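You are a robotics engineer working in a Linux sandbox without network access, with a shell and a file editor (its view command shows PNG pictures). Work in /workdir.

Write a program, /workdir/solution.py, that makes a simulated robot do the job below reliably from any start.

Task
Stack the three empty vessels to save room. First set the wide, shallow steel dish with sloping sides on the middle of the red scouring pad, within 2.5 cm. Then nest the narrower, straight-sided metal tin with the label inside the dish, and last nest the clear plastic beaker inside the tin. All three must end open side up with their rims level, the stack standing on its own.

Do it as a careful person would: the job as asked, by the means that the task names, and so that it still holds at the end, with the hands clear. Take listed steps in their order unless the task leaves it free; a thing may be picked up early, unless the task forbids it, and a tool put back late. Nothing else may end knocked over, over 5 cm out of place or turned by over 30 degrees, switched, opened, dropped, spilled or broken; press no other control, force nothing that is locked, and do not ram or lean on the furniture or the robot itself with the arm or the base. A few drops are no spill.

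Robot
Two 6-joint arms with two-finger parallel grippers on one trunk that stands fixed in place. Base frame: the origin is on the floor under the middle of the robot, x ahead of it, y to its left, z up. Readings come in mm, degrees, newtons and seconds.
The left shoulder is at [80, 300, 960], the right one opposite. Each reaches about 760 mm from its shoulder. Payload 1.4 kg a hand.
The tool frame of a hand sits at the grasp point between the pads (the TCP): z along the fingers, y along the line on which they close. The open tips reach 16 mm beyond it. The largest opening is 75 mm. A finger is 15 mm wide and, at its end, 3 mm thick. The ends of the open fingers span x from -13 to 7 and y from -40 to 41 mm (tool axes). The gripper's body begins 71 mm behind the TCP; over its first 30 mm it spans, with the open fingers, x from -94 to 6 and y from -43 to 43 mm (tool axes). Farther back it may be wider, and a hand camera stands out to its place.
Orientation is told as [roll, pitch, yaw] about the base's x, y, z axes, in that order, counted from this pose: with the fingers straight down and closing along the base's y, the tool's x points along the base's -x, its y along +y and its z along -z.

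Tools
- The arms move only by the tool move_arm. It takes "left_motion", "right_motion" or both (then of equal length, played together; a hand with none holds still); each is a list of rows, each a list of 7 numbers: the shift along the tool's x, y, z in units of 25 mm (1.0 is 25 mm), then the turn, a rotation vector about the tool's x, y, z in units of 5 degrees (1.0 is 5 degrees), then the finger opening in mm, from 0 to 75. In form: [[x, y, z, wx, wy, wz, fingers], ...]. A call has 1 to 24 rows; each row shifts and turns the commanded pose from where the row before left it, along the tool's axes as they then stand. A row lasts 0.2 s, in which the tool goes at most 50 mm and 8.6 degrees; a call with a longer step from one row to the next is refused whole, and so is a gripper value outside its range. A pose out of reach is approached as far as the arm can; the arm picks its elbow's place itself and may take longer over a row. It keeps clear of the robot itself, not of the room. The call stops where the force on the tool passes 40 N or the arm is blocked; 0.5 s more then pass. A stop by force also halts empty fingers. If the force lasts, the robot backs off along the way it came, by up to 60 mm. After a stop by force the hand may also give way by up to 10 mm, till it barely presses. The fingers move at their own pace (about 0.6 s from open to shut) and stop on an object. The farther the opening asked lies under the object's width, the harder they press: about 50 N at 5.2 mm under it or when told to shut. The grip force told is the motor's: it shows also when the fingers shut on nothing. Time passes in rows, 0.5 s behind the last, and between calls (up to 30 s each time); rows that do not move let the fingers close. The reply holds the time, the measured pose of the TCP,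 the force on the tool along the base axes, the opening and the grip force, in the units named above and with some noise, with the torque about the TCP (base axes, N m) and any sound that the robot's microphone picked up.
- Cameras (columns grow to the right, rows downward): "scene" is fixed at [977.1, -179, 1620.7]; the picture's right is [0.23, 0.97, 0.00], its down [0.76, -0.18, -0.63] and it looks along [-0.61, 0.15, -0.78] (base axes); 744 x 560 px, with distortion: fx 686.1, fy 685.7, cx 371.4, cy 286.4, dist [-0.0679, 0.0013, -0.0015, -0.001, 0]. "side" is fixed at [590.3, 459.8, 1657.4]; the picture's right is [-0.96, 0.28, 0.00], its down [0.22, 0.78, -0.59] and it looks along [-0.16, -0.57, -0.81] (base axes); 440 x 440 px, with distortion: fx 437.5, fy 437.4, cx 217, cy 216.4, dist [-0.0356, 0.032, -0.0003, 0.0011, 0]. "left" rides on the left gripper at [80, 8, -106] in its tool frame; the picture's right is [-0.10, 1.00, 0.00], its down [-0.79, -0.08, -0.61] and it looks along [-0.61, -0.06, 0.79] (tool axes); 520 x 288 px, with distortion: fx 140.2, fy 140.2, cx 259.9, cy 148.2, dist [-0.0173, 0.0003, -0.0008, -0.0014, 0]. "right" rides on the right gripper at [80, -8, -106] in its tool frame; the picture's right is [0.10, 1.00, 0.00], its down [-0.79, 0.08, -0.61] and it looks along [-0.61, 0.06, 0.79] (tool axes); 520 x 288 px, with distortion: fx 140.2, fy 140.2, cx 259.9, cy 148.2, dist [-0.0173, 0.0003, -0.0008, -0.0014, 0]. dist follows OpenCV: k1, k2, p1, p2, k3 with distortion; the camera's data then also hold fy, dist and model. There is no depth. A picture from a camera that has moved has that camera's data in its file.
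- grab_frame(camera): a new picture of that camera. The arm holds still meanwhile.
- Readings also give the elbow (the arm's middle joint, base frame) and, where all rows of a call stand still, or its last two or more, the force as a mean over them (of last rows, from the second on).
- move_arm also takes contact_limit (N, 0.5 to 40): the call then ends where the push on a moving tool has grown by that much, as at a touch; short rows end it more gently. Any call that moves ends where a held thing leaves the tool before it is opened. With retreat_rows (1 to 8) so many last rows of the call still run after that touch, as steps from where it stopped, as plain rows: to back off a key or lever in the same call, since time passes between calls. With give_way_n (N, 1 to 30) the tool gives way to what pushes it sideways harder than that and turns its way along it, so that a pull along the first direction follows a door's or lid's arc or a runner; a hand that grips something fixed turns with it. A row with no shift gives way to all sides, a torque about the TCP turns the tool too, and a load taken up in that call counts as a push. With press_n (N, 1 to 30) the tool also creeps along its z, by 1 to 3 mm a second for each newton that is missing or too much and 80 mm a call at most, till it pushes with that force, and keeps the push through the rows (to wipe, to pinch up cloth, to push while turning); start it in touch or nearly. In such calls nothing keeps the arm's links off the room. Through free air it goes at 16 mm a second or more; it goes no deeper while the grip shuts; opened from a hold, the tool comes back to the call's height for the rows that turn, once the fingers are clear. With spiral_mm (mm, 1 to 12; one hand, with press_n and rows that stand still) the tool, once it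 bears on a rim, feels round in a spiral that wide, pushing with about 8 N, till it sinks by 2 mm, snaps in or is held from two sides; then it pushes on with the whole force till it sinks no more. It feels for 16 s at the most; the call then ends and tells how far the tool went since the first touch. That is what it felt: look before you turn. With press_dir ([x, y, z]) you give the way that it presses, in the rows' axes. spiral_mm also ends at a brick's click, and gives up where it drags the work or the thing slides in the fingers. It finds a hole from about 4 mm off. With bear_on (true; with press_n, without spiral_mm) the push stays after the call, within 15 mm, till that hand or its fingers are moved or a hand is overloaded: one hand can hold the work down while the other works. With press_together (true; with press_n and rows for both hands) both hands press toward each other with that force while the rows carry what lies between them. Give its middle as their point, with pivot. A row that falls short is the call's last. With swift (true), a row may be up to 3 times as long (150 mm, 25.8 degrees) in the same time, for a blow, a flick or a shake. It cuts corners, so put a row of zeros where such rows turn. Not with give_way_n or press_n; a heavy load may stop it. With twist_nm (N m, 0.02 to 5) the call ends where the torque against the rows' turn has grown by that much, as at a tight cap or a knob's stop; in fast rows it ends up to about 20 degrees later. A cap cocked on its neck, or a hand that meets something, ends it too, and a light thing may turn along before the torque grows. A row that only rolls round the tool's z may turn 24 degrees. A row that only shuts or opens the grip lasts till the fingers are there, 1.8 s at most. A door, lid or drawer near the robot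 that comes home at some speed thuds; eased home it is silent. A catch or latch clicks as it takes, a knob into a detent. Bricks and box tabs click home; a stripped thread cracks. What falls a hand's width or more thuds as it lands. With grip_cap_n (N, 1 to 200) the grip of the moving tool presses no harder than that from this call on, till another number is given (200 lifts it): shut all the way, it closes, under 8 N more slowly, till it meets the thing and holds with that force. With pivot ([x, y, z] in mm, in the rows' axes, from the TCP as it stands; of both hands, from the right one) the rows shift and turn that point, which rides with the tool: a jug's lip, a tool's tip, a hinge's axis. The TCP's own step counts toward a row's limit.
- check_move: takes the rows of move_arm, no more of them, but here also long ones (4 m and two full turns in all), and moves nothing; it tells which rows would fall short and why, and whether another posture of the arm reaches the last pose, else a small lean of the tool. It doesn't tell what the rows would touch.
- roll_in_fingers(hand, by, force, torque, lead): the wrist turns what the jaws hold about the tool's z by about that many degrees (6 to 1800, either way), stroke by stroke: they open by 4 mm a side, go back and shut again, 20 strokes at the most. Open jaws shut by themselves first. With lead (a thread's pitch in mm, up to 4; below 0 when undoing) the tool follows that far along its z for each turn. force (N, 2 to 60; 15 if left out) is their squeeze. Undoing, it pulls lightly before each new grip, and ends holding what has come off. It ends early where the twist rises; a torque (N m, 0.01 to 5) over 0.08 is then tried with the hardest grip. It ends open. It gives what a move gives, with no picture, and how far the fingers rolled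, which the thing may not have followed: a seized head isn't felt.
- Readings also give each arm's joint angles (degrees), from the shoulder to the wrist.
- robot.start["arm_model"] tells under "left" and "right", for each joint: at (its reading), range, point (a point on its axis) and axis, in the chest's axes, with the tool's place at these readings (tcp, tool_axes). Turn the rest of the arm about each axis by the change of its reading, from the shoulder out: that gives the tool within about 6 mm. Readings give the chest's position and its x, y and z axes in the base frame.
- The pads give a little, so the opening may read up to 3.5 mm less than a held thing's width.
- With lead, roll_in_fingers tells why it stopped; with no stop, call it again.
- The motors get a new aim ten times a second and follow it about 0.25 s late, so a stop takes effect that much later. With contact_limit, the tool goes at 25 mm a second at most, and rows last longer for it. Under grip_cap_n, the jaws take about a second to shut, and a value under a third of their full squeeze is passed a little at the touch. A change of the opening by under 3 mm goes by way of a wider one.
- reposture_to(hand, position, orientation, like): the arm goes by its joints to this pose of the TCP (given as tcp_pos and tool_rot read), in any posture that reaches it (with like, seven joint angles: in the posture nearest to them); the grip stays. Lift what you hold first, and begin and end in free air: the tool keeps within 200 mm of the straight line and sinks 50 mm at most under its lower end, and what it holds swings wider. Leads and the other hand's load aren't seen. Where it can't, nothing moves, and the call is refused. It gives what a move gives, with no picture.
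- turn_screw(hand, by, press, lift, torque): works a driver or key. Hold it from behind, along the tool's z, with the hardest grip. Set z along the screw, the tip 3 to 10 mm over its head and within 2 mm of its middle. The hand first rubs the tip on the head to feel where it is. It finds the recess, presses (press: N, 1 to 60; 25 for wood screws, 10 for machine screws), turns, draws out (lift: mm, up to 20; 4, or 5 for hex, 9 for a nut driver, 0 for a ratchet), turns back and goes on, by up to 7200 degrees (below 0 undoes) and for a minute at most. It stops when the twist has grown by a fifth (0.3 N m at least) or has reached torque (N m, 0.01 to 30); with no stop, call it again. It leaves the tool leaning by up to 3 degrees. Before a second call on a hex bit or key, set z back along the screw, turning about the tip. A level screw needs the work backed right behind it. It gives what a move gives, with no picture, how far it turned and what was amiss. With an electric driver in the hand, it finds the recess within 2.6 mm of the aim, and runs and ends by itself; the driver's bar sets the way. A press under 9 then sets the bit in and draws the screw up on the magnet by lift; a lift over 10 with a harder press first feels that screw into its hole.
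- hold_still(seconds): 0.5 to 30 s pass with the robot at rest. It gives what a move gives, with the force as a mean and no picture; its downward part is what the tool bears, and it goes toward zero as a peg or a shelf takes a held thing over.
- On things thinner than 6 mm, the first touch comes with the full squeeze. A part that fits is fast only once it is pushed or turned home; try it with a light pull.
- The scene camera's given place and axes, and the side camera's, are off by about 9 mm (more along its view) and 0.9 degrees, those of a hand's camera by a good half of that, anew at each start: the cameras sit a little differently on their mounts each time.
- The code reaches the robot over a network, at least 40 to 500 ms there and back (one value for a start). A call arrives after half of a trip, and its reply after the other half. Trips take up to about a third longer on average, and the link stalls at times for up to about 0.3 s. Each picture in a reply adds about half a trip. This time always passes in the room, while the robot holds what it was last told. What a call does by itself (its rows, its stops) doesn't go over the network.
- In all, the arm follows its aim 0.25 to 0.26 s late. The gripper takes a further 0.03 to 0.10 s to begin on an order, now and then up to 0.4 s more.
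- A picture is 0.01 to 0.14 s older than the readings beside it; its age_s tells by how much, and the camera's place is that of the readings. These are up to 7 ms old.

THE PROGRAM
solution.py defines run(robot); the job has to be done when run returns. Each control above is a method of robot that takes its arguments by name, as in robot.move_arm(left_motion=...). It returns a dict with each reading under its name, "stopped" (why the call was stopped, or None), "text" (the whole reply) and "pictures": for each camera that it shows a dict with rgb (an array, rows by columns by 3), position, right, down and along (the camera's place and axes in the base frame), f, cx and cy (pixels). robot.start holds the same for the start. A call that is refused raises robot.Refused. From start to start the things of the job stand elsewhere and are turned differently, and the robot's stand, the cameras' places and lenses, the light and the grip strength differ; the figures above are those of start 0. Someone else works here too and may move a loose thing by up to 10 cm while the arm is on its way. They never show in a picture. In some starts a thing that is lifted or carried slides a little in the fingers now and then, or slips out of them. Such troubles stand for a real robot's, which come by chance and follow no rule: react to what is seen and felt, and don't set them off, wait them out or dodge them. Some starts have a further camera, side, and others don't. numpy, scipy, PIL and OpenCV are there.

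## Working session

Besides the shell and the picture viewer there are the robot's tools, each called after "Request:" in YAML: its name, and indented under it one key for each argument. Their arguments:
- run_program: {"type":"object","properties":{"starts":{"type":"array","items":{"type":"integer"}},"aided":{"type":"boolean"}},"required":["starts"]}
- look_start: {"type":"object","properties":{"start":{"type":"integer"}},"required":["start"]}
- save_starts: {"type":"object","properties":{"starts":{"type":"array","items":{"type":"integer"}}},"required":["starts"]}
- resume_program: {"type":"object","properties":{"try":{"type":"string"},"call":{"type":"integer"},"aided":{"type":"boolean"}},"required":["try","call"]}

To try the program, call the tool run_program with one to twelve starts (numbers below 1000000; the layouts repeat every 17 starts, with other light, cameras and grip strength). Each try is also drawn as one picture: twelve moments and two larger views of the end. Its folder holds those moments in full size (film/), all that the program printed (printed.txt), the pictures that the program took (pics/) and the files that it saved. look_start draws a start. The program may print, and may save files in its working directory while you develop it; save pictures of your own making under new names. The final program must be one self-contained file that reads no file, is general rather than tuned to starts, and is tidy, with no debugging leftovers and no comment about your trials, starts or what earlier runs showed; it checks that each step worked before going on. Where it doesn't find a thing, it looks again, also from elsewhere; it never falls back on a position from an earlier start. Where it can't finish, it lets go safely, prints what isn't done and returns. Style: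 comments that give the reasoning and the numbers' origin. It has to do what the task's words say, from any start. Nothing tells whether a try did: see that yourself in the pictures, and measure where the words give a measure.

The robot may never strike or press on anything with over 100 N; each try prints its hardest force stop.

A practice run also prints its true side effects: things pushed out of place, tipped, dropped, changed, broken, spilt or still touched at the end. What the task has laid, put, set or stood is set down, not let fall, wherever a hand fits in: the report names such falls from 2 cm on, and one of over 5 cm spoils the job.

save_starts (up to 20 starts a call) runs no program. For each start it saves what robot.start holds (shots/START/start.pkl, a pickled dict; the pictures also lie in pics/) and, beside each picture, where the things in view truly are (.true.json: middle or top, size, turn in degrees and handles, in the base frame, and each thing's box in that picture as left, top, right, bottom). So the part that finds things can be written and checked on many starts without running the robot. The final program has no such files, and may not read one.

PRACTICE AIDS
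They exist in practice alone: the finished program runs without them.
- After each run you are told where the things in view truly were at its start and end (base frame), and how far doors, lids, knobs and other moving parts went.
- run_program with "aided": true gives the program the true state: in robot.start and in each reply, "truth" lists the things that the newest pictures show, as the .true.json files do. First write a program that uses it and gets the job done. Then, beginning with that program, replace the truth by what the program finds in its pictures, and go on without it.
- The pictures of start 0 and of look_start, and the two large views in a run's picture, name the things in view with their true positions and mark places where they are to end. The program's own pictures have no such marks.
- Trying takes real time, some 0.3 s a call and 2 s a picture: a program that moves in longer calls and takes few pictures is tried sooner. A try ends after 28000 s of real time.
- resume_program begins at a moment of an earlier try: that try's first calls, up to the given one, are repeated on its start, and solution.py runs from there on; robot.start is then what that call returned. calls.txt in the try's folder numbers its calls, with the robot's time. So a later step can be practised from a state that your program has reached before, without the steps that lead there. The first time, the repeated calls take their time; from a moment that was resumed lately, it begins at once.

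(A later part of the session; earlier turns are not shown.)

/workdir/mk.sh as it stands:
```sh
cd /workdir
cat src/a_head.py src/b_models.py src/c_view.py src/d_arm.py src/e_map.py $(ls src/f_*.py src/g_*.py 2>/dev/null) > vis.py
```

```bash
cd /workdir; cat src/e_map.py src/f_plan.py src/z_dev.py; cat t_s.py sm.py rp.py
```

```text
# -------------------------------------------------------------------- the map
# The map is a dict from the models to their poses.

# All of the counter that the arms can reach, in cells of 4 mm (3 pixels).
AREA = grid(np.arange(380, 800, 4), np.arange(-640, 640, 4), [0])
# Clutter fits an outline with a score of up to about this.
CHANCE = 0.3


def without(things, *models):
    return {model: pose for model, pose in things.items() if model not in models}


def overlap(a, pose_a, b, pose_b):
    """Whether two vessels are nearer than they can stand side by side."""
    return apart(pose_a, pose_b) < a.foot + b.foot


def standing(vessel, position, things):
    """The pose of a vessel that stands at a position, on the counter or on the pad."""
    on_pad = PAD in things and PAD.covers(carry(inv(things[PAD]), position))
    return shift(position[0], position[1], COUNTER + on_pad * PAD.height + vessel.height)


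def seat(vessel, support, things):
    """The pose of a vessel that rests in the middle of its support."""
    if support is PAD:
        return standing(vessel, origin(things[PAD]), things)
    # The tin is wider than the dish's bottom and rests on its wall, 25 under the rim; bottoms are 4 thick.
    sunk = 25.0 if vessel is TIN else support.height - 4
    return shift(*origin(things[support]) + (vessel.height - sunk) * UP)


def find_block(view, block, area, things):
    """A block's pose by its colour, made exact by its edges where they fit; or None."""
    rough = view.spot(block, area, things)
    if rough is None:
        return None
    exact, score = view.find(block, rough, disc(9), (8, 8, 0.5, 0.5, 0.5, 4), things)
    return levelled(exact) if score > CHANCE else rough


def confirm(views, vessel, guess, others):
    """Fit an upright vessel near a guess in each view; gives its mean pose and the evidence for it.

    `views` pairs each view with how far its things may lie off the map.
    """
    evidence, weights, places = 0.0, [], []
    for view, slack in views:
        pose, score = view.find(vessel, guess, disc(slack), (10, 10, slack / 8, 4, 4, 0.1), others)
        evidence += max(score - CHANCE, 0)
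        weights.append(max(score - CHANCE, 1e-6) / slack ** 4)
        places.append(origin(pose)[:2])
    return shift(*np.average(places, 0, weights), guess[2, 3]), evidence


def likely_places(views, vessel, things):
    """The three places where a vessel standing on the counter best explains all views."""
    support = np.zeros(AREA.shape[:2], np.float32)
    for view, slack in views:
        scores = view.scan(vessel, shift(0, 0, COUNTER + vessel.height), AREA, {})[..., 0].astype(np.float32)
        support += np.maximum(cv2.dilate(scores, np.ones((2 * (slack // 6) + 1,) * 2)) - CHANCE, 0)
    support = cv2.GaussianBlur(support, (0, 0), 1.0)
    for other, pose in things.items():
        if other in VESSELS:
            support[norm((AREA[:, :, 0] - origin(pose))[..., :2], axis=-1) < vessel.foot + other.foot - 10] = -1
    places = []
    for _ in range(3):
        places.append(AREA.reshape(-1, 3)[support.argmax()])
        support[norm(AREA[:, :, 0] - places[-1], axis=-1) < 30] = -1
    return [standing(vessel, place, things) for place in places]


def find_vessels(views, things, believed, vessels=VESSELS):
    """The map with the vessels added, and the evidence for them.

    The widest comes first, since the others may stand in it.
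    """
    if not vessels:
        return things, 0.0
    vessel = vessels[0]
    wider = {other: pose for other, pose in things.items() if other in VESSELS}
    places = [*likely_places(views, vessel, things), seat(vessel, PAD, things)]
    if vessel in believed:
        places.append(standing(vessel, origin(believed[vessel]), things))
    guesses = [place for k, place in enumerate(places) if all(apart(place, pose) > 50 for pose in wider.values())
               and all(apart(place, earlier) > 6 for earlier in places[:k])]
    guesses += [seat(vessel, other, things) for other in wider
                if not any(x.radius < other.radius and apart(wider[x], wider[other]) < 25 for x in wider)]
    others = {**{other: believed[other] for other in vessels[1:] if other in believed}, **things}
    found = []
    for guess in guesses:
        pose, evidence = confirm(views, vessel, guess, others)
        # Where a vessel was last seen or put, less evidence will do.
        found.append((pose, evidence + 0.1 * (vessel in believed and gap(pose, believed[vessel])[0] < 20)))
    found.sort(key=lambda x: -x[1])
    # Dish and tin look alike from afar; so a close second is followed up, and the sum decides.
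    options = found[:1] + [x for x in found if apart(x[0], found[0][0]) > 50 and x[1] > 0.6 * found[0][1]][:1]
    maps = []
    for pose, evidence in options:
        if evidence > 0.15:
            full, more = find_vessels(views, {**things, vessel: pose}, believed, vessels[1:])
            maps.append((full, evidence + more))
    return max(maps, key=lambda x: x[1]) if maps else find_vessels(views, things, believed, vessels[1:])


# ------------------------------------------------------------------- planning

# The soft joints sag by up to 10 mm on the way, and the map is about as far off.
HEADROOM = 25.0


@dataclass(frozen=True)
class Grip:
    """A way to hold a vessel.

    Dish and tin are wider than the fingers open, so their wall is pinched, on
    the left (side 1) or right (-1); the beaker is taken whole (side 0).
    """
    vessel: Vessel
    side: int
    pitch: float

    @property
    def opening(self):
        return 40.0 if self.side else 75.0

    @property
    def tool(self):
        """The hand's pose in the vessel's frame, at heading 0."""
        vessel = self.vessel
        # The tips end 20 to 25 under the rim; nested, tin and beaker stand 30 above the next rim.
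        depth = 5.0 if self.side else 9.0
        slope = (vessel.radius - vessel.foot) / vessel.height
        # Flat fingers lie over the wall mostly behind their pads, so they reach a little further.
        ahead = max(self.pitch - 40, 0) / 5 * abs(self.side)
        return (shift(ahead, self.side * (vessel.lip - 1 - slope * depth), -depth)
                @ attitude(0, self.pitch, -self.side * np.degrees(np.arctan(slope))))


def grips(vessel):
    """A raised hand reaches further, but its camera comes nearer to the counter."""
    if vessel is BEAKER:
        return [Grip(vessel, 0, pitch) for pitch in range(30, 71, 5)]
    return [Grip(vessel, side, pitch) for side in (1, -1) for pitch in range(30, 61, 5)]


def hand_parts(pose, opening):
    """Balls that enclose fingers, body, motor, camera and its bracket: middles and radii."""
    half = opening / 2
    balls = np.array([[0, half + 2, 7, 10], [-8, half + 4, -20, 15], [-14, half + 8, -50, 21],
                      [-20, 20, -88, 28], [-68, 20, -88, 28], [-44, 0, -135, 45], [83, 5, -118, 21], [45, 5, -130, 22]])
    balls = np.r_[balls, balls * [1, -1, 1, 1]]
    return carry(pose, balls[:, :3]), balls[:, 3]


def gaps(middles, radii, things):
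    """For each ball and thing, how far the ball is beside the thing and how far above it."""
    tops = np.array([origin(pose) for pose in things.values()]).reshape(-1, 3)
    beside = norm(middles[:, None, :2] - tops[:, :2], axis=-1) - radii[:, None] - [model.radius for model in things]
    return beside, (middles[:, 2] - radii)[:, None] - tops[:, 2]


def stance(arm, tool, opening, place, rise, things):
    """The best heading for a hand at a vessel's place: (cost, the vessel's pose turned to it).

    `tool` is the hand's pose in the vessel's frame; it has to be able to lift by `rise`.
    """
    others = {model: pose for model, pose in things.items() if model is PAD or apart(pose, place) > 25}
    # Switches stand behind the counter. Room is sure only up to x = 660, and as far as the vessels stand.
    back = max([660] + [pose[0, 3] + model.radius for model, pose in things.items() if model in VESSELS])
    best = np.inf, None
    for swing in range(-30, 31, 10):
        turned = place @ spin(0, 0, arm.heading(place) + swing)
        turned = place @ spin(0, 0, arm.heading(turned @ tool) + swing)
        stretch = max(arm.stretch(shift(0, 0, up) @ turned @ tool) for up in (0, rise))
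        middles, radii = hand_parts(turned @ tool, opening)
        room = min(np.maximum(*gaps(middles, radii, others)).min(initial=99), (middles[:, 2] - radii).min() - COUNTER)
        if stretch < arm.FULL_STRETCH and room > 3:
            cost = (0.1 * abs(swing) + 0.02 * max(stretch - 465, 0) ** 2 + 0.06 * max(25 - room, 0) ** 2
                    + max((middles[:, 0] + radii).max() - back, 0))
            best = min(best, (cost, turned), key=lambda x: x[0])
    return best


def rise_over(vessel, goal, things):
    """How far above its goal a vessel hangs with its bottom 12 mm over all that lies there."""
    tops = [pose[2, 3] for model, pose in things.items() if model is not vessel and apart(pose, goal) < model.radius]
    return max([COUNTER, *tops]) + 12 + vessel.height - goal[2, 3]


def best_grip(arms, vessel, goal, things):
    """The best way to bring a vessel to a goal with one hand: (cost, arm, grip)."""
    best = np.inf, None, None
    for arm, grip in itertools.product(arms, grips(vessel)):
        # At a pitch of 40 degrees the hand's camera has the best view of load and target.
        cost = 0.3 * abs(grip.pitch - 40)
        for place in (things[vessel], goal):
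            if cost < best[0]:
                cost += stance(arm, grip.tool, grip.opening, place, rise_over(vessel, place, things), things)[0]
        best = min(best, (cost, arm, grip), key=lambda x: x[0])
    return best


def free_places(vessel, things, footholds):
    """Poses to stand a vessel on the counter, 30 mm clear of all other things.

    The counter's edges are not mapped, but it lies between any two places where things have stood.
    """
    spots = {tuple((a + share * (b - a))[:2] // 15 * 15 + 7.5)
             for a, b in itertools.combinations(footholds, 2) for share in np.linspace(0, 1, 9)}
    places = [shift(x, y, COUNTER + vessel.height) for x, y in sorted(spots)]
    return [place for place in places
            if all(apart(place, pose) > vessel.radius + model.radius + 30 for model, pose in without(things, vessel).items())]


def route(arm, goal, things):
    """Poses on a straight way to a goal, raised where the hand or its load needs it.

    The way is kept low, so that a vessel that slips out lands on its bottom.
    """
    count = int(gap(arm.pose, goal)[0] / 15 + gap(arm.pose, goal)[1] / 5) + 2
    poses = [between(arm.pose, goal, share) for share in np.linspace(0, 1, count)]
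    lifts = []
    for pose in poses:
        middles, radii = hand_parts(pose, arm.opening)
        if arm.load:
            # The load counts as a ball as wide as it is, whose lowest point is its bottom.
            bottom = carry(pose @ arm.held, -arm.load.height * UP)
            middles, radii = np.r_[middles, [bottom + arm.load.radius * UP]], np.r_[radii, arm.load.radius]
        beside, above = gaps(middles, radii, without(things, arm.load))
        lowest = min(above[beside < 20].min(initial=99), (middles[:, 2] - radii).min() - COUNTER)
        # An empty hand may not have been registered yet, and then reads up to 25 mm too high.
        lifts.append(max(HEADROOM + (0 if arm.load else 20) - lowest, 0))
    ramps = [max(lift - apart(pose, other) for lift, other in zip(lifts, poses)) for pose in poses]
    return [shift(0, 0, ramp) @ pose for ramp, pose in zip(ramps, poses)] + [goal]





# ============================ DEV HARNESS (not part of the solution)
import pickle as _pk, traceback as _tb
_LOG=[];_TXT=[];_ST={'truth':None,'pic':None,'t':0}
_NM={'dish':'weighing dish','tin':'scrap tin','beaker':'degreaser beaker','pad':'scouring pad','brush':'nail brush'}
def _say(*a): _TXT.append('%6.1f '%_ST['t']+' '.join(str(x) for x in a))
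def _tr(name):
    t=_ST['truth'] or {};x=t.get(_NM[name])
    return '' if not x else '%s%s t%s'%(name,[int(v) for v in x['centre'][:2]]+[int(v) for v in x['foot_top_z']],x['tilt'])
class _Rob:
    def __init__(s,r): s.r=r;s.start=r.start;s.noside();s.Refused=r.Refused;s.note(r.start)
    def noside(s):
        if int(abs(s.start['pictures']['scene']['position'][0]))%2 and 'side' in s.start['pictures']:
            s.start=dict(s.start);s.start['pictures']={k:v for k,v in s.start['pictures'].items() if k!='side'};_say('NO SIDE')
    def note(s,rep):
        if 'time_s' in rep: _ST['t']=rep['time_s']
        if rep.get('truth'):
            t=rep['truth'];_ST['truth']={**(_ST['truth'] or {}),**{x['name']:x for x in (t['things'] if isinstance(t,dict) else t)}}
    def move_arm(s,**k):
        rep=s.r.move_arm(**k);s.note(rep);_ST['rep']=rep
        _LOG.append(('move',k,{a:b for a,b in rep.items() if a not in('truth','pictures')},_ST['truth']))
        if rep['stopped']: _say('STOPPED',rep['stopped'])
        return rep
    def grab_frame(s,**k):
        rep=s.r.grab_frame(**k);s.note(rep);p=dict(rep['pictures'][k['camera']])
        p['rgb']=cv2.imencode('.png',p['rgb'])[1];_ST['pic']=len(_LOG)
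        _LOG.append(('pic',k['camera'],p,_ST['truth']));return rep
def _names(d): return {m.name:p.copy() for m,p in d.items()}
def _wrap(cls,name,before=None,after=None):
    f=getattr(cls,name)
    def g(self,*a,**k):
        c=before(self,*a,**k) if before else None
        r=f(self,*a,**k)
        if after: after(c,r,self,*a,**k)
        return r
    setattr(cls,name,g)
_fits=[]
_wrap(View,'fit',after=lambda c,r,v,m,*a,**k:_fits.append(r))
def _best(): return max(_fits,key=lambda x:x[1]) if _fits else (np.eye(4),0)
def _b_sight(j,arm,view,model,first,*a,**k):
    _fits.clear();_LOG.append(('sight',_ST['pic'],arm.hand,model.name,first,view.pose.copy(),arm.pose,arm.mount.copy(),arm.width,_names(j.things),arm.load and arm.load.name,arm.held,_ST['truth']))
    return arm.pose
def _a_sight(c,r,j,arm,view,model,first,*a,**k):
    p,s=_best();d=inv(c)@arm.pose
    x=''
    if arm.load:
        l=arm.pose@arm.held;x='| load rel %s tilt %s | %s'%((origin(l)-origin(j.things[model])).round(1),np.degrees(l[:2,2]).round(1),_tr(arm.load.name))
    _say(' sight',model.name,'%.2f'%s,'n%d'%len(_fits),'moved' if r else '','corr',(origin(arm.pose)-origin(c)).round(1),rotation_of(d).round(1),'off',arm.offset.round(),rotation_of(arm.lean).round(1),x,_tr(model.name))
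_wrap(Job,'sight',_b_sight,_a_sight)
def _b_search(j,arm,view,model,guess,offsets,lean):
    if lean==1.0: return _b_sight(j,arm,view,model,False)
def _a_search(c,r,j,arm,view,model,guess,offsets,lean):
    if lean==1.0:
        a=copy.copy(arm);a.register(r[0],guess);_a_sight(c,False,j,a,view,model,False)
_wrap(Job,'search',_b_search,_a_search)
_wrap(Job,'check_level',lambda j,a:_fits.clear(),lambda c,r,j,a:_say('level %.2f tilt %.1f'%(_best()[1],tilt(_best()[0])),_tr('tin'),_tr('beaker')))
def _b_load(j,arm,view):
    _fits.clear();_LOG.append(('load',_ST['pic'],arm.hand,arm.load.name,arm.held.copy(),arm.pose,arm.mount.copy(),arm.width,_ST['truth']));return arm.held
def _a_load(c,r,j,arm,view):
    p,s=_best();d=p@inv(c);_say(' load %.2f'%s,'w',arm.width,'d',origin(d).round(1),rotation_of(d).round(1),_tr(arm.load.name))
_wrap(Job,'check_load',_b_load,_a_load)
def _a_survey(c,r,j,*a,**k):
    _LOG.append(('survey',c,_names(j.things),_ST['truth']))
    _say('survey',' '.join('%s%s t%.1f'%(m.name,origin(p).round().astype(int).tolist(),tilt(p)) for m,p in j.things.items()))
    _say('  true',' '.join(_tr(m.name) for m in (PAD,*VESSELS,BRUSH)))
_wrap(Job,'survey',lambda j,*a,**k:_names(j.things),_a_survey)
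_wrap(Arm,'calibrate',lambda a:_fits.clear(),lambda c,r,a:_say('mount',a.hand,'%.2f'%_best()[1],origin(_best()[0]).round(1)))
_wrap(Job,'plan',after=lambda c,r,j,v,s:_say('plan',v.name,r[0].hand,r[1].side,r[1].pitch,None if r[2] is None else origin(r[2]).round()))
def _a_settle(c,r,arm,goal,*a,**k): _say('  settle n%d'%(len(_LOG)-c),(origin(arm.pose)-origin(goal)).round(1),'%.1f'%gap(arm.pose,goal)[1],'st%.0f'%arm.stretch(arm.pose))
_wrap(Arm,'settle',lambda *a,**k:len(_LOG),_a_settle)
def _a_follow(c,r,arm,path,*a,**k):
    if _ST.get('down') is not None: _say('   down',(origin(arm.pose)-origin(_ST['down'])).round(1),'want %.1f got %.1f'%(c[2,3]-path[-1][2,3],c[2,3]-arm.pose[2,3]),_tr(_ST['dn']))
    elif len(path)>1: _say('  went',arm.hand,(origin(arm.pose)-origin(path[-1])).round(1),'%.1f'%gap(arm.pose,path[-1])[1])
_wrap(Arm,'follow',lambda arm,*a,**k:arm.pose,_a_follow)
_wrap(Arm,'press',lambda arm,*a,**k:arm.pose,lambda c,r,arm,d:_a_follow(c,r,arm,[shift(*d)@c]))
def _b_down(j,arm,goal): _ST['down']=goal@inv(arm.held);_ST['dn']=arm.load.name
_wrap(Job,'set_down',_b_down)
def _a_fing(c,r,arm,o):
    _ST['down']=None;_say('  fingers',o,'->',arm.width,'moved',(origin(arm.pose)-origin(c)).round(1),' '.join(_tr(m.name) for m in VESSELS))
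_wrap(Arm,'set_fingers',lambda arm,o:arm.pose,_a_fing)
_print=print
def print(*a):
    _say('##',*a)
    if 'hand takes' not in a[0]: _print(*a)
_run=run
def run(robot):
    _LOG.append(('start',{a:b for a,b in robot.start.items() if a!='pictures'},{c:{a:b for a,b in p.items() if a!='rgb'} for c,p in robot.start['pictures'].items()}))
    try: _run(_Rob(robot))
    except Exception: _say(_tb.format_exc());raise
    finally:
        _pk.dump(_LOG,open('log.pkl','wb'));open('dev.txt','w').write('\n'.join(_TXT)+'\n')
# show sight events: args: out name, then run:model:load:index ...
from rp import *
import sys
ims=[]
for a in sys.argv[1:]:
    run,model,ld,idx=a.split(':');L=log(run)
    E=[e for e in L if e[0]=='sight' and e[3]==model and (e[10] or '')==ld]
    for i in idx.split(','):
        _,pi,hand,name,first,vp,ap,mount,width,things,load,held,T=E[int(i)]
        p=pic(L,pi);v=handview(p,mount,width,vp);others={M[k]:x for k,x in things.items() if k not in(name,load)};items=[]
        if load: others[M[load]]=ap@held;items.append((M[load],ap@held,{},(0,160,255)))
        P,sc=v.find(M[name],things[name],disc(36,[-24,-16,-8,0,8,16,24]),(10,10,10,3.5,3.5,3.5),others)
        items+=[(M[name],P,others,(0,255,0))]
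        im=draw(v,p['rgb'],items,2,'')[130:,270:770].copy();cv2.putText(im,'%s %s %.2f'%(run[4:],i,sc),(3,14),0,.5,(255,255,0),1);ims.append(im)
sheet(ims,4,'b1')
import sys,glob,re,pickle,numpy as np,os
for d in sorted(glob.glob('runs/%s_*'%sys.argv[1]),key=lambda x:int(x.split('start')[1])):
    t=open(d+'/dev.txt').read();L=t.split('\n')
    pl=[' '.join(l.split()[2:6])+('*' if 'None' not in l else '') for l in L if ' plan ' in l]
    print(os.path.basename(d),'NS' if 'NO SIDE' in t else '',' / '.join(pl))
    lv=[re.sub(r'tin\[.*?\] ','',l.split('level ')[1]).split('beaker')[0] for l in L if ' level ' in l]
    sc={}
    for l in L:
        m=re.search(r'sight (\w+) ([\d.]+) n\d+ (moved)?',l)
        if m: sc.setdefault(m[1]+('L' if 'load rel' in l else ''),[]).append(m[2][1:]+('m' if m[3] else ''))
    print('    ',' '.join('%s:%s'%(k,','.join(v)) for k,v in sc.items()),'| level',' ; '.join(lv))
    for l in L:
        if 'Trouble' in l or 'STOP' in l or 'askew' in l or 'Error' in l: print('     !',l[:150])
import pickle,glob
from vis import *
NM={'dish':'weighing dish','tin':'scrap tin','beaker':'degreaser beaker','pad':'scouring pad','brush':'nail brush'}
M={m.name:m for m in (DISH,TIN,BEAKER,PAD,BRUSH)}
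def log(run): return pickle.load(open(f'runs/{run}/log.pkl','rb'))
def pic(L,i):
    p=dict(L[i][2]);p['rgb']=cv2.imdecode(p['rgb'],cv2.IMREAD_COLOR);return p
def handview(p,mount,width,pose):
    view=View(p).moved(mount)
    body = grid([-94, 6], [-45, 45], [-110, -55]).reshape(-1, 3)
    mask = np.zeros_like(view.usable)
    for corners in (body, *Fingers(width).edges()):
        cv2.fillConvexPoly(mask, cv2.convexHull(view.project(corners).round().astype(np.int32)), 1)
    view.usable &= 1 - cv2.dilate(mask, np.ones((5, 5), np.uint8))
    return view.moved(pose)
def tpose(T,name):
    x=T[NM[name]];return shift(x['centre'][0],x['centre'][1],x['foot_top_z'][1])
def draw(v,rgb,items,k=2,text=''):
    im=cv2.resize(rgb,None,fx=k,fy=k,interpolation=cv2.INTER_CUBIC)
    for model,P,others,col in items:
        _,px,n,cl,_=v.trace(model,P,others,2)
        for a in px[cl>0]: cv2.circle(im,tuple(((a+.5)*k-.5).round().astype(int).tolist()),1,col,-1)
    im=np.ascontiguousarray(im[::-1,::-1])
    cv2.putText(im,text,(3,14),0,0.5,(255,255,0),1)
    return im
def sheet(ims,cols,name):
    while len(ims)%cols: ims.append(ims[0]*0)
    cv2.imwrite(f'pics/{name}.png',np.vstack([np.hstack(ims[i:i+cols]) for i in range(0,len(ims),cols)])[...,::-1])
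```

```bash
cd /workdir; sh mk.sh; python t_s.py 010_start7:pad:dish:0,1; grep -n "survey\|true\|pad\|plan" runs/010_start7/dev.txt | cut -c1-260 | head -20; echo; cut -c1-250 runs/010_start14/dev.txt | sed -n '/plan tin/,/plan beaker/p' | head -60
```

```text
7:  12.7 survey pad[551, 88, 809] t0.0 dish[574, -139, 840] t0.0 tin[552, -299, 855] t0.0 beaker[647, 231, 885] t0.0 brush[580, 340, 834] t0.0
8:  12.7   true pad[551, 84, 800, 809] t0 dish[574, -141, 800, 841] t0 tin[553, -304, 800, 855] t0 beaker[647, 226, 800, 885] t0 brush[575, 338, 800, 834] t0
9:  12.7 plan dish right 1 50 None
14:  35.7 ## The right hand takes the dish to the pad.
21:  49.4  sight pad 0.65 n3  corr [  3.7 -10.9  -2. ] [-0.9  0.3  0.9] off [  4. -17. -18.] [-1.5  3.6  0.4] | load rel [  4.6 -11.   66. ] tilt [ 1.4 -0.4] | dish[558, 79, 834, 875] t0 pad[551, 84, 800, 809] t0
24:  51.5  sight pad 0.64 n3  corr [-3.  -3.2  0.1] [ 0.   0.2 -0.1] off [  1. -20. -18.] [-1.5  3.9  0.3] | load rel [-3.6 -2.1 52.1] tilt [0.4 0.4] | dish[554, 90, 818, 862] t1 pad[551, 84, 800, 809] t0
27:  53.2  sight pad 0.62 n3  corr [ 6.2  5.9 -0.1] [-0.   0.1 -0. ] off [  7. -14. -18.] [-1.5  3.9  0.3] | load rel [ 7.   7.3 54.6] tilt [-0.3  0. ] | dish[559, 94, 821, 865] t2 pad[551, 84, 800, 809] t0
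30:  58.0  sight pad 0.69 n3  corr [-7.1 -6.  -0.8] [-0.1  0.1  0.1] off [ -0. -20. -19.] [-1.6  4.   0.4] | load rel [-7.9 -5.5 52. ] tilt [ 0.8 -0.4] | dish[550, 88, 818, 862] t1 pad[551, 84, 800, 809] t0
33:  59.9  sight pad 0.66 n3  corr [-1.6 -2.7  0.7] [ 0.1 -0.1 -0.1] off [ -2. -23. -18.] [-1.5  3.9  0.3] | load rel [-2.7 -0.9 53.6] tilt [-0.4  0.3] | dish[558, 95, 820, 864] t2 pad[551, 84, 800, 809] t0
41:  77.0 survey pad[552, 88, 809] t0.0 dish[561, 102, 850] t0.0 tin[551, -298, 855] t0.0 beaker[647, 231, 885] t0.0 brush[580, 340, 834] t0.0
42:  77.0   true pad[551, 84, 800, 809] t0 dish[561, 99, 809, 850] t0 tin[553, -304, 800, 855] t0 beaker[647, 226, 800, 885] t0 brush[575, 338, 800, 834] t0
43:  77.0 plan tin right 1 55 None
68: 128.9 survey pad[552, 89, 809] t0.0 dish[561, 105, 850] t0.0 tin[560, 104, 880] t0.0 beaker[647, 230, 885] t0.0 brush[580, 336, 834] t0.0
69: 128.9   true pad[551, 84, 800, 809] t0 dish[561, 101, 809, 850] t0 tin[561, 100, 824, 882] t1 beaker[647, 226, 800, 885] t0 brush[575, 338, 800, 834] t0
70: 128.9 plan beaker left 0 40 None
98: 187.8 survey pad[552, 88, 809] t0.0 dish[561, 104, 850] t0.0 tin[563, 105, 880] t0.0 beaker[568, 100, 914] t0.0 brush[580, 336, 834] t0.0
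99: 187.8   true pad[551, 84, 800, 809] t0 dish[561, 100, 809, 850] t0 tin[562, 100, 824, 882] t1 beaker[567, 96, 828, 915] t1 brush[575, 338, 800, 834] t0
100: 187.8 ## The three vessels are stacked on the pad.

  71.5 plan tin right -1 50 None
  78.1   went right [0.1 0.9 1.2] 0.2
  78.1  sight tin 0.82 n3  corr [-0.4  6.5  0.2] [-0.5 -0.   0.6] off [ 4.  5. -8.] [-1.   2.1  0.4]  tin[633, -332, 800, 855] t0
  81.1   settle n1 [ 1.4 -1.1  2.8] 0.3 st413
  81.1  sight tin 0.64 n3  corr [ 0.6  4.6 -0.3] [ 0.   0.3 -0. ] off [ 4. 10. -8.] [-1.   2.4  0.4]  tin[633, -332, 800, 855] t0
  81.1 ## The right hand takes the tin to the dish.
  83.0   settle n1 [-0.9 -0.1 -1.3] 0.4 st408
  85.0   settle n0 [-0.6  0.  -0.7] 0.2 st401
  86.5   fingers 0 -> 5.5 moved [2.  0.5 1.8] dish[570, 66, 809, 850] t0 tin[642, -332, 799, 859] t2 beaker[479, 238, 800, 885] t0
  88.3 ## Trouble: the tin is not in the fingers.
  89.3 STOPPED stopped in row 1 (right hand): the held thing left the tool; the commanded pose is now the measured one
  89.3 ## Trouble: the right arm was stopped: stopped in row 1 (right hand): the held thing left the tool; the commanded pose is now the measured one.
  90.6   fingers 0 -> 0.0 moved [0.  0.  0.1] dish[570, 66, 809, 850] t0 tin[638, -325, 800, 855] t0 beaker[479, 238, 800, 885] t0
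  92.0   fingers 20.0 -> 19.9 moved [-0.9 -0.3 -0.8] dish[570, 66, 809, 850] t0 tin[638, -325, 800, 855] t0 beaker[479, 238, 800, 885] t0
  97.7   went right [-1.1  0.6  0.7] 0.7
  97.7 survey pad[571, 72, 809] t0.0 dish[573, 75, 850] t0.0 tin[644, -319, 855] t0.0 beaker[476, 248, 885] t0.0 brush[576, 296, 834] t0.0
  97.7   true pad[568, 64, 800, 809] t0 dish[570, 66, 809, 850] t0 tin[638, -325, 800, 855] t0 beaker[479, 238, 800, 885] t0 brush[575, 285, 800, 834] t0
  97.7 plan tin right 1 50 None
 104.7   went right [ 1.   0.2 -1.8] 0.2
 104.7  sight tin 0.81 n3  corr [-1.9 -6.1  0.8] [ 0.  -0.3  0. ] off [ 2.  4. -7.] [-1.   2.1  0.4]  tin[638, -325, 800, 855] t0
 107.7   settle n1 [ 0.4 -0.1  0.9] 0.5 st417
 107.7  sight tin 0.69 n3  corr [ 0.8  2.1 -0.4] [ 0.1  0.  -0.2] off [ 3.  6. -8.] [-0.8  2.1  0.2]  tin[638, -325, 800, 855] t0
 107.7 ## The right hand takes the tin to the dish.
 109.4   settle n1 [ 0.4 -1.3  0.4] 0.3 st414
 111.5   settle n0 [ 0.8  1.2 -0.5] 0.2 st408
 112.9   fingers 0 -> 5.5 moved [ 1.5 -0.4  1.1] dish[570, 66, 809, 850] t0 tin[647, -322, 800, 857] t1 beaker[479, 238, 800, 885] t0
 114.7  load 0.67 w 5.5 d [-5.1  1.9  3.4] [-1.4 -1.8  2.3] tin[642, -322, 817, 877] t2
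 120.8   went right [-1.4 -2.  -2.3] 0.5
 120.8  load 0.47 w 5.1 d [ 0.3 -0.   0. ] [ 0.6 -0.4 -0.5] tin[569, 58, 873, 930] t2
 120.8  sight dish 0.63 n3  corr [ 1.7 -4.3 -2.1] [ 0.4  0.2 -0.5] off [  5.   1. -10.] [-0.4  2.3 -0.3] | load rel [-0.2 -6.7 79.3] tilt [-0.7  1.2] | tin[569, 58, 873, 930] t2 dish[570, 66, 809, 850] t0
 123.0   settle n1 [-0.8  0.1 -0.3] 0.2 st474
 123.0  load 0.52 w 5.1 d [ 0.1 -0.   0.3] [-0.   0.3 -0.2] tin[568, 65, 859, 917] t1
 123.0  sight dish 0.58 n3  corr [ 0.9  0.1 -0. ] [-0.   0.2 -0. ] off [  6.   1. -10.] [-0.4  2.5 -0.3] | load rel [-0.3 -0.4 65.3] tilt [0.3 0.5] | tin[568, 65, 859, 917] t1 dish[570, 66, 809, 850] t0
 125.2    down [-1.  -1.8 16.4] want 15.0 got 18.7 tin[566, 64, 839, 897] t1
 126.9    down [-0.6  1.1  4.2] want 10.4 got 12.2 tin[568, 66, 827, 884] t1
 128.1    down [-0.5  0.9  2.5] want 3.0 got 1.7 tin[568, 66, 826, 882] t1
 129.3    down [0.4 1.1 0.9] want 3.0 got 1.6 tin[568, 66, 825, 881] t0
 130.6    down [0.7 1.2 0.5] want 3.0 got 0.4 tin[569, 67, 825, 880] t0
 133.6   fingers 25.1 -> 25.4 moved [1.3 0.8 0.8] dish[570, 67, 809, 850] t0 tin[570, 67, 825, 881] t0 beaker[479, 238, 800, 885] t0
 137.9 level 0.63 tilt 0.4 tin[570, 67, 825, 881] t0 beaker[479, 238, 800, 885] t0
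 142.9   went right [ 1.6 -1.2  3.8] 1.3
 142.9 survey pad[572, 72, 809] t0.0 dish[572, 77, 850] t0.0 tin[571, 75, 880] t0.0 beaker[476, 249, 885] t0.0 brush[576, 296, 834] t0.0
 142.9   true pad[568, 65, 800, 809] t0 dish[570, 67, 809, 850] t0 tin[570, 67, 825, 881] t0 beaker[479, 238, 800, 885] t0 brush[575, 285, 800, 834] t0
 142.9 plan beaker left 0 40 None
```

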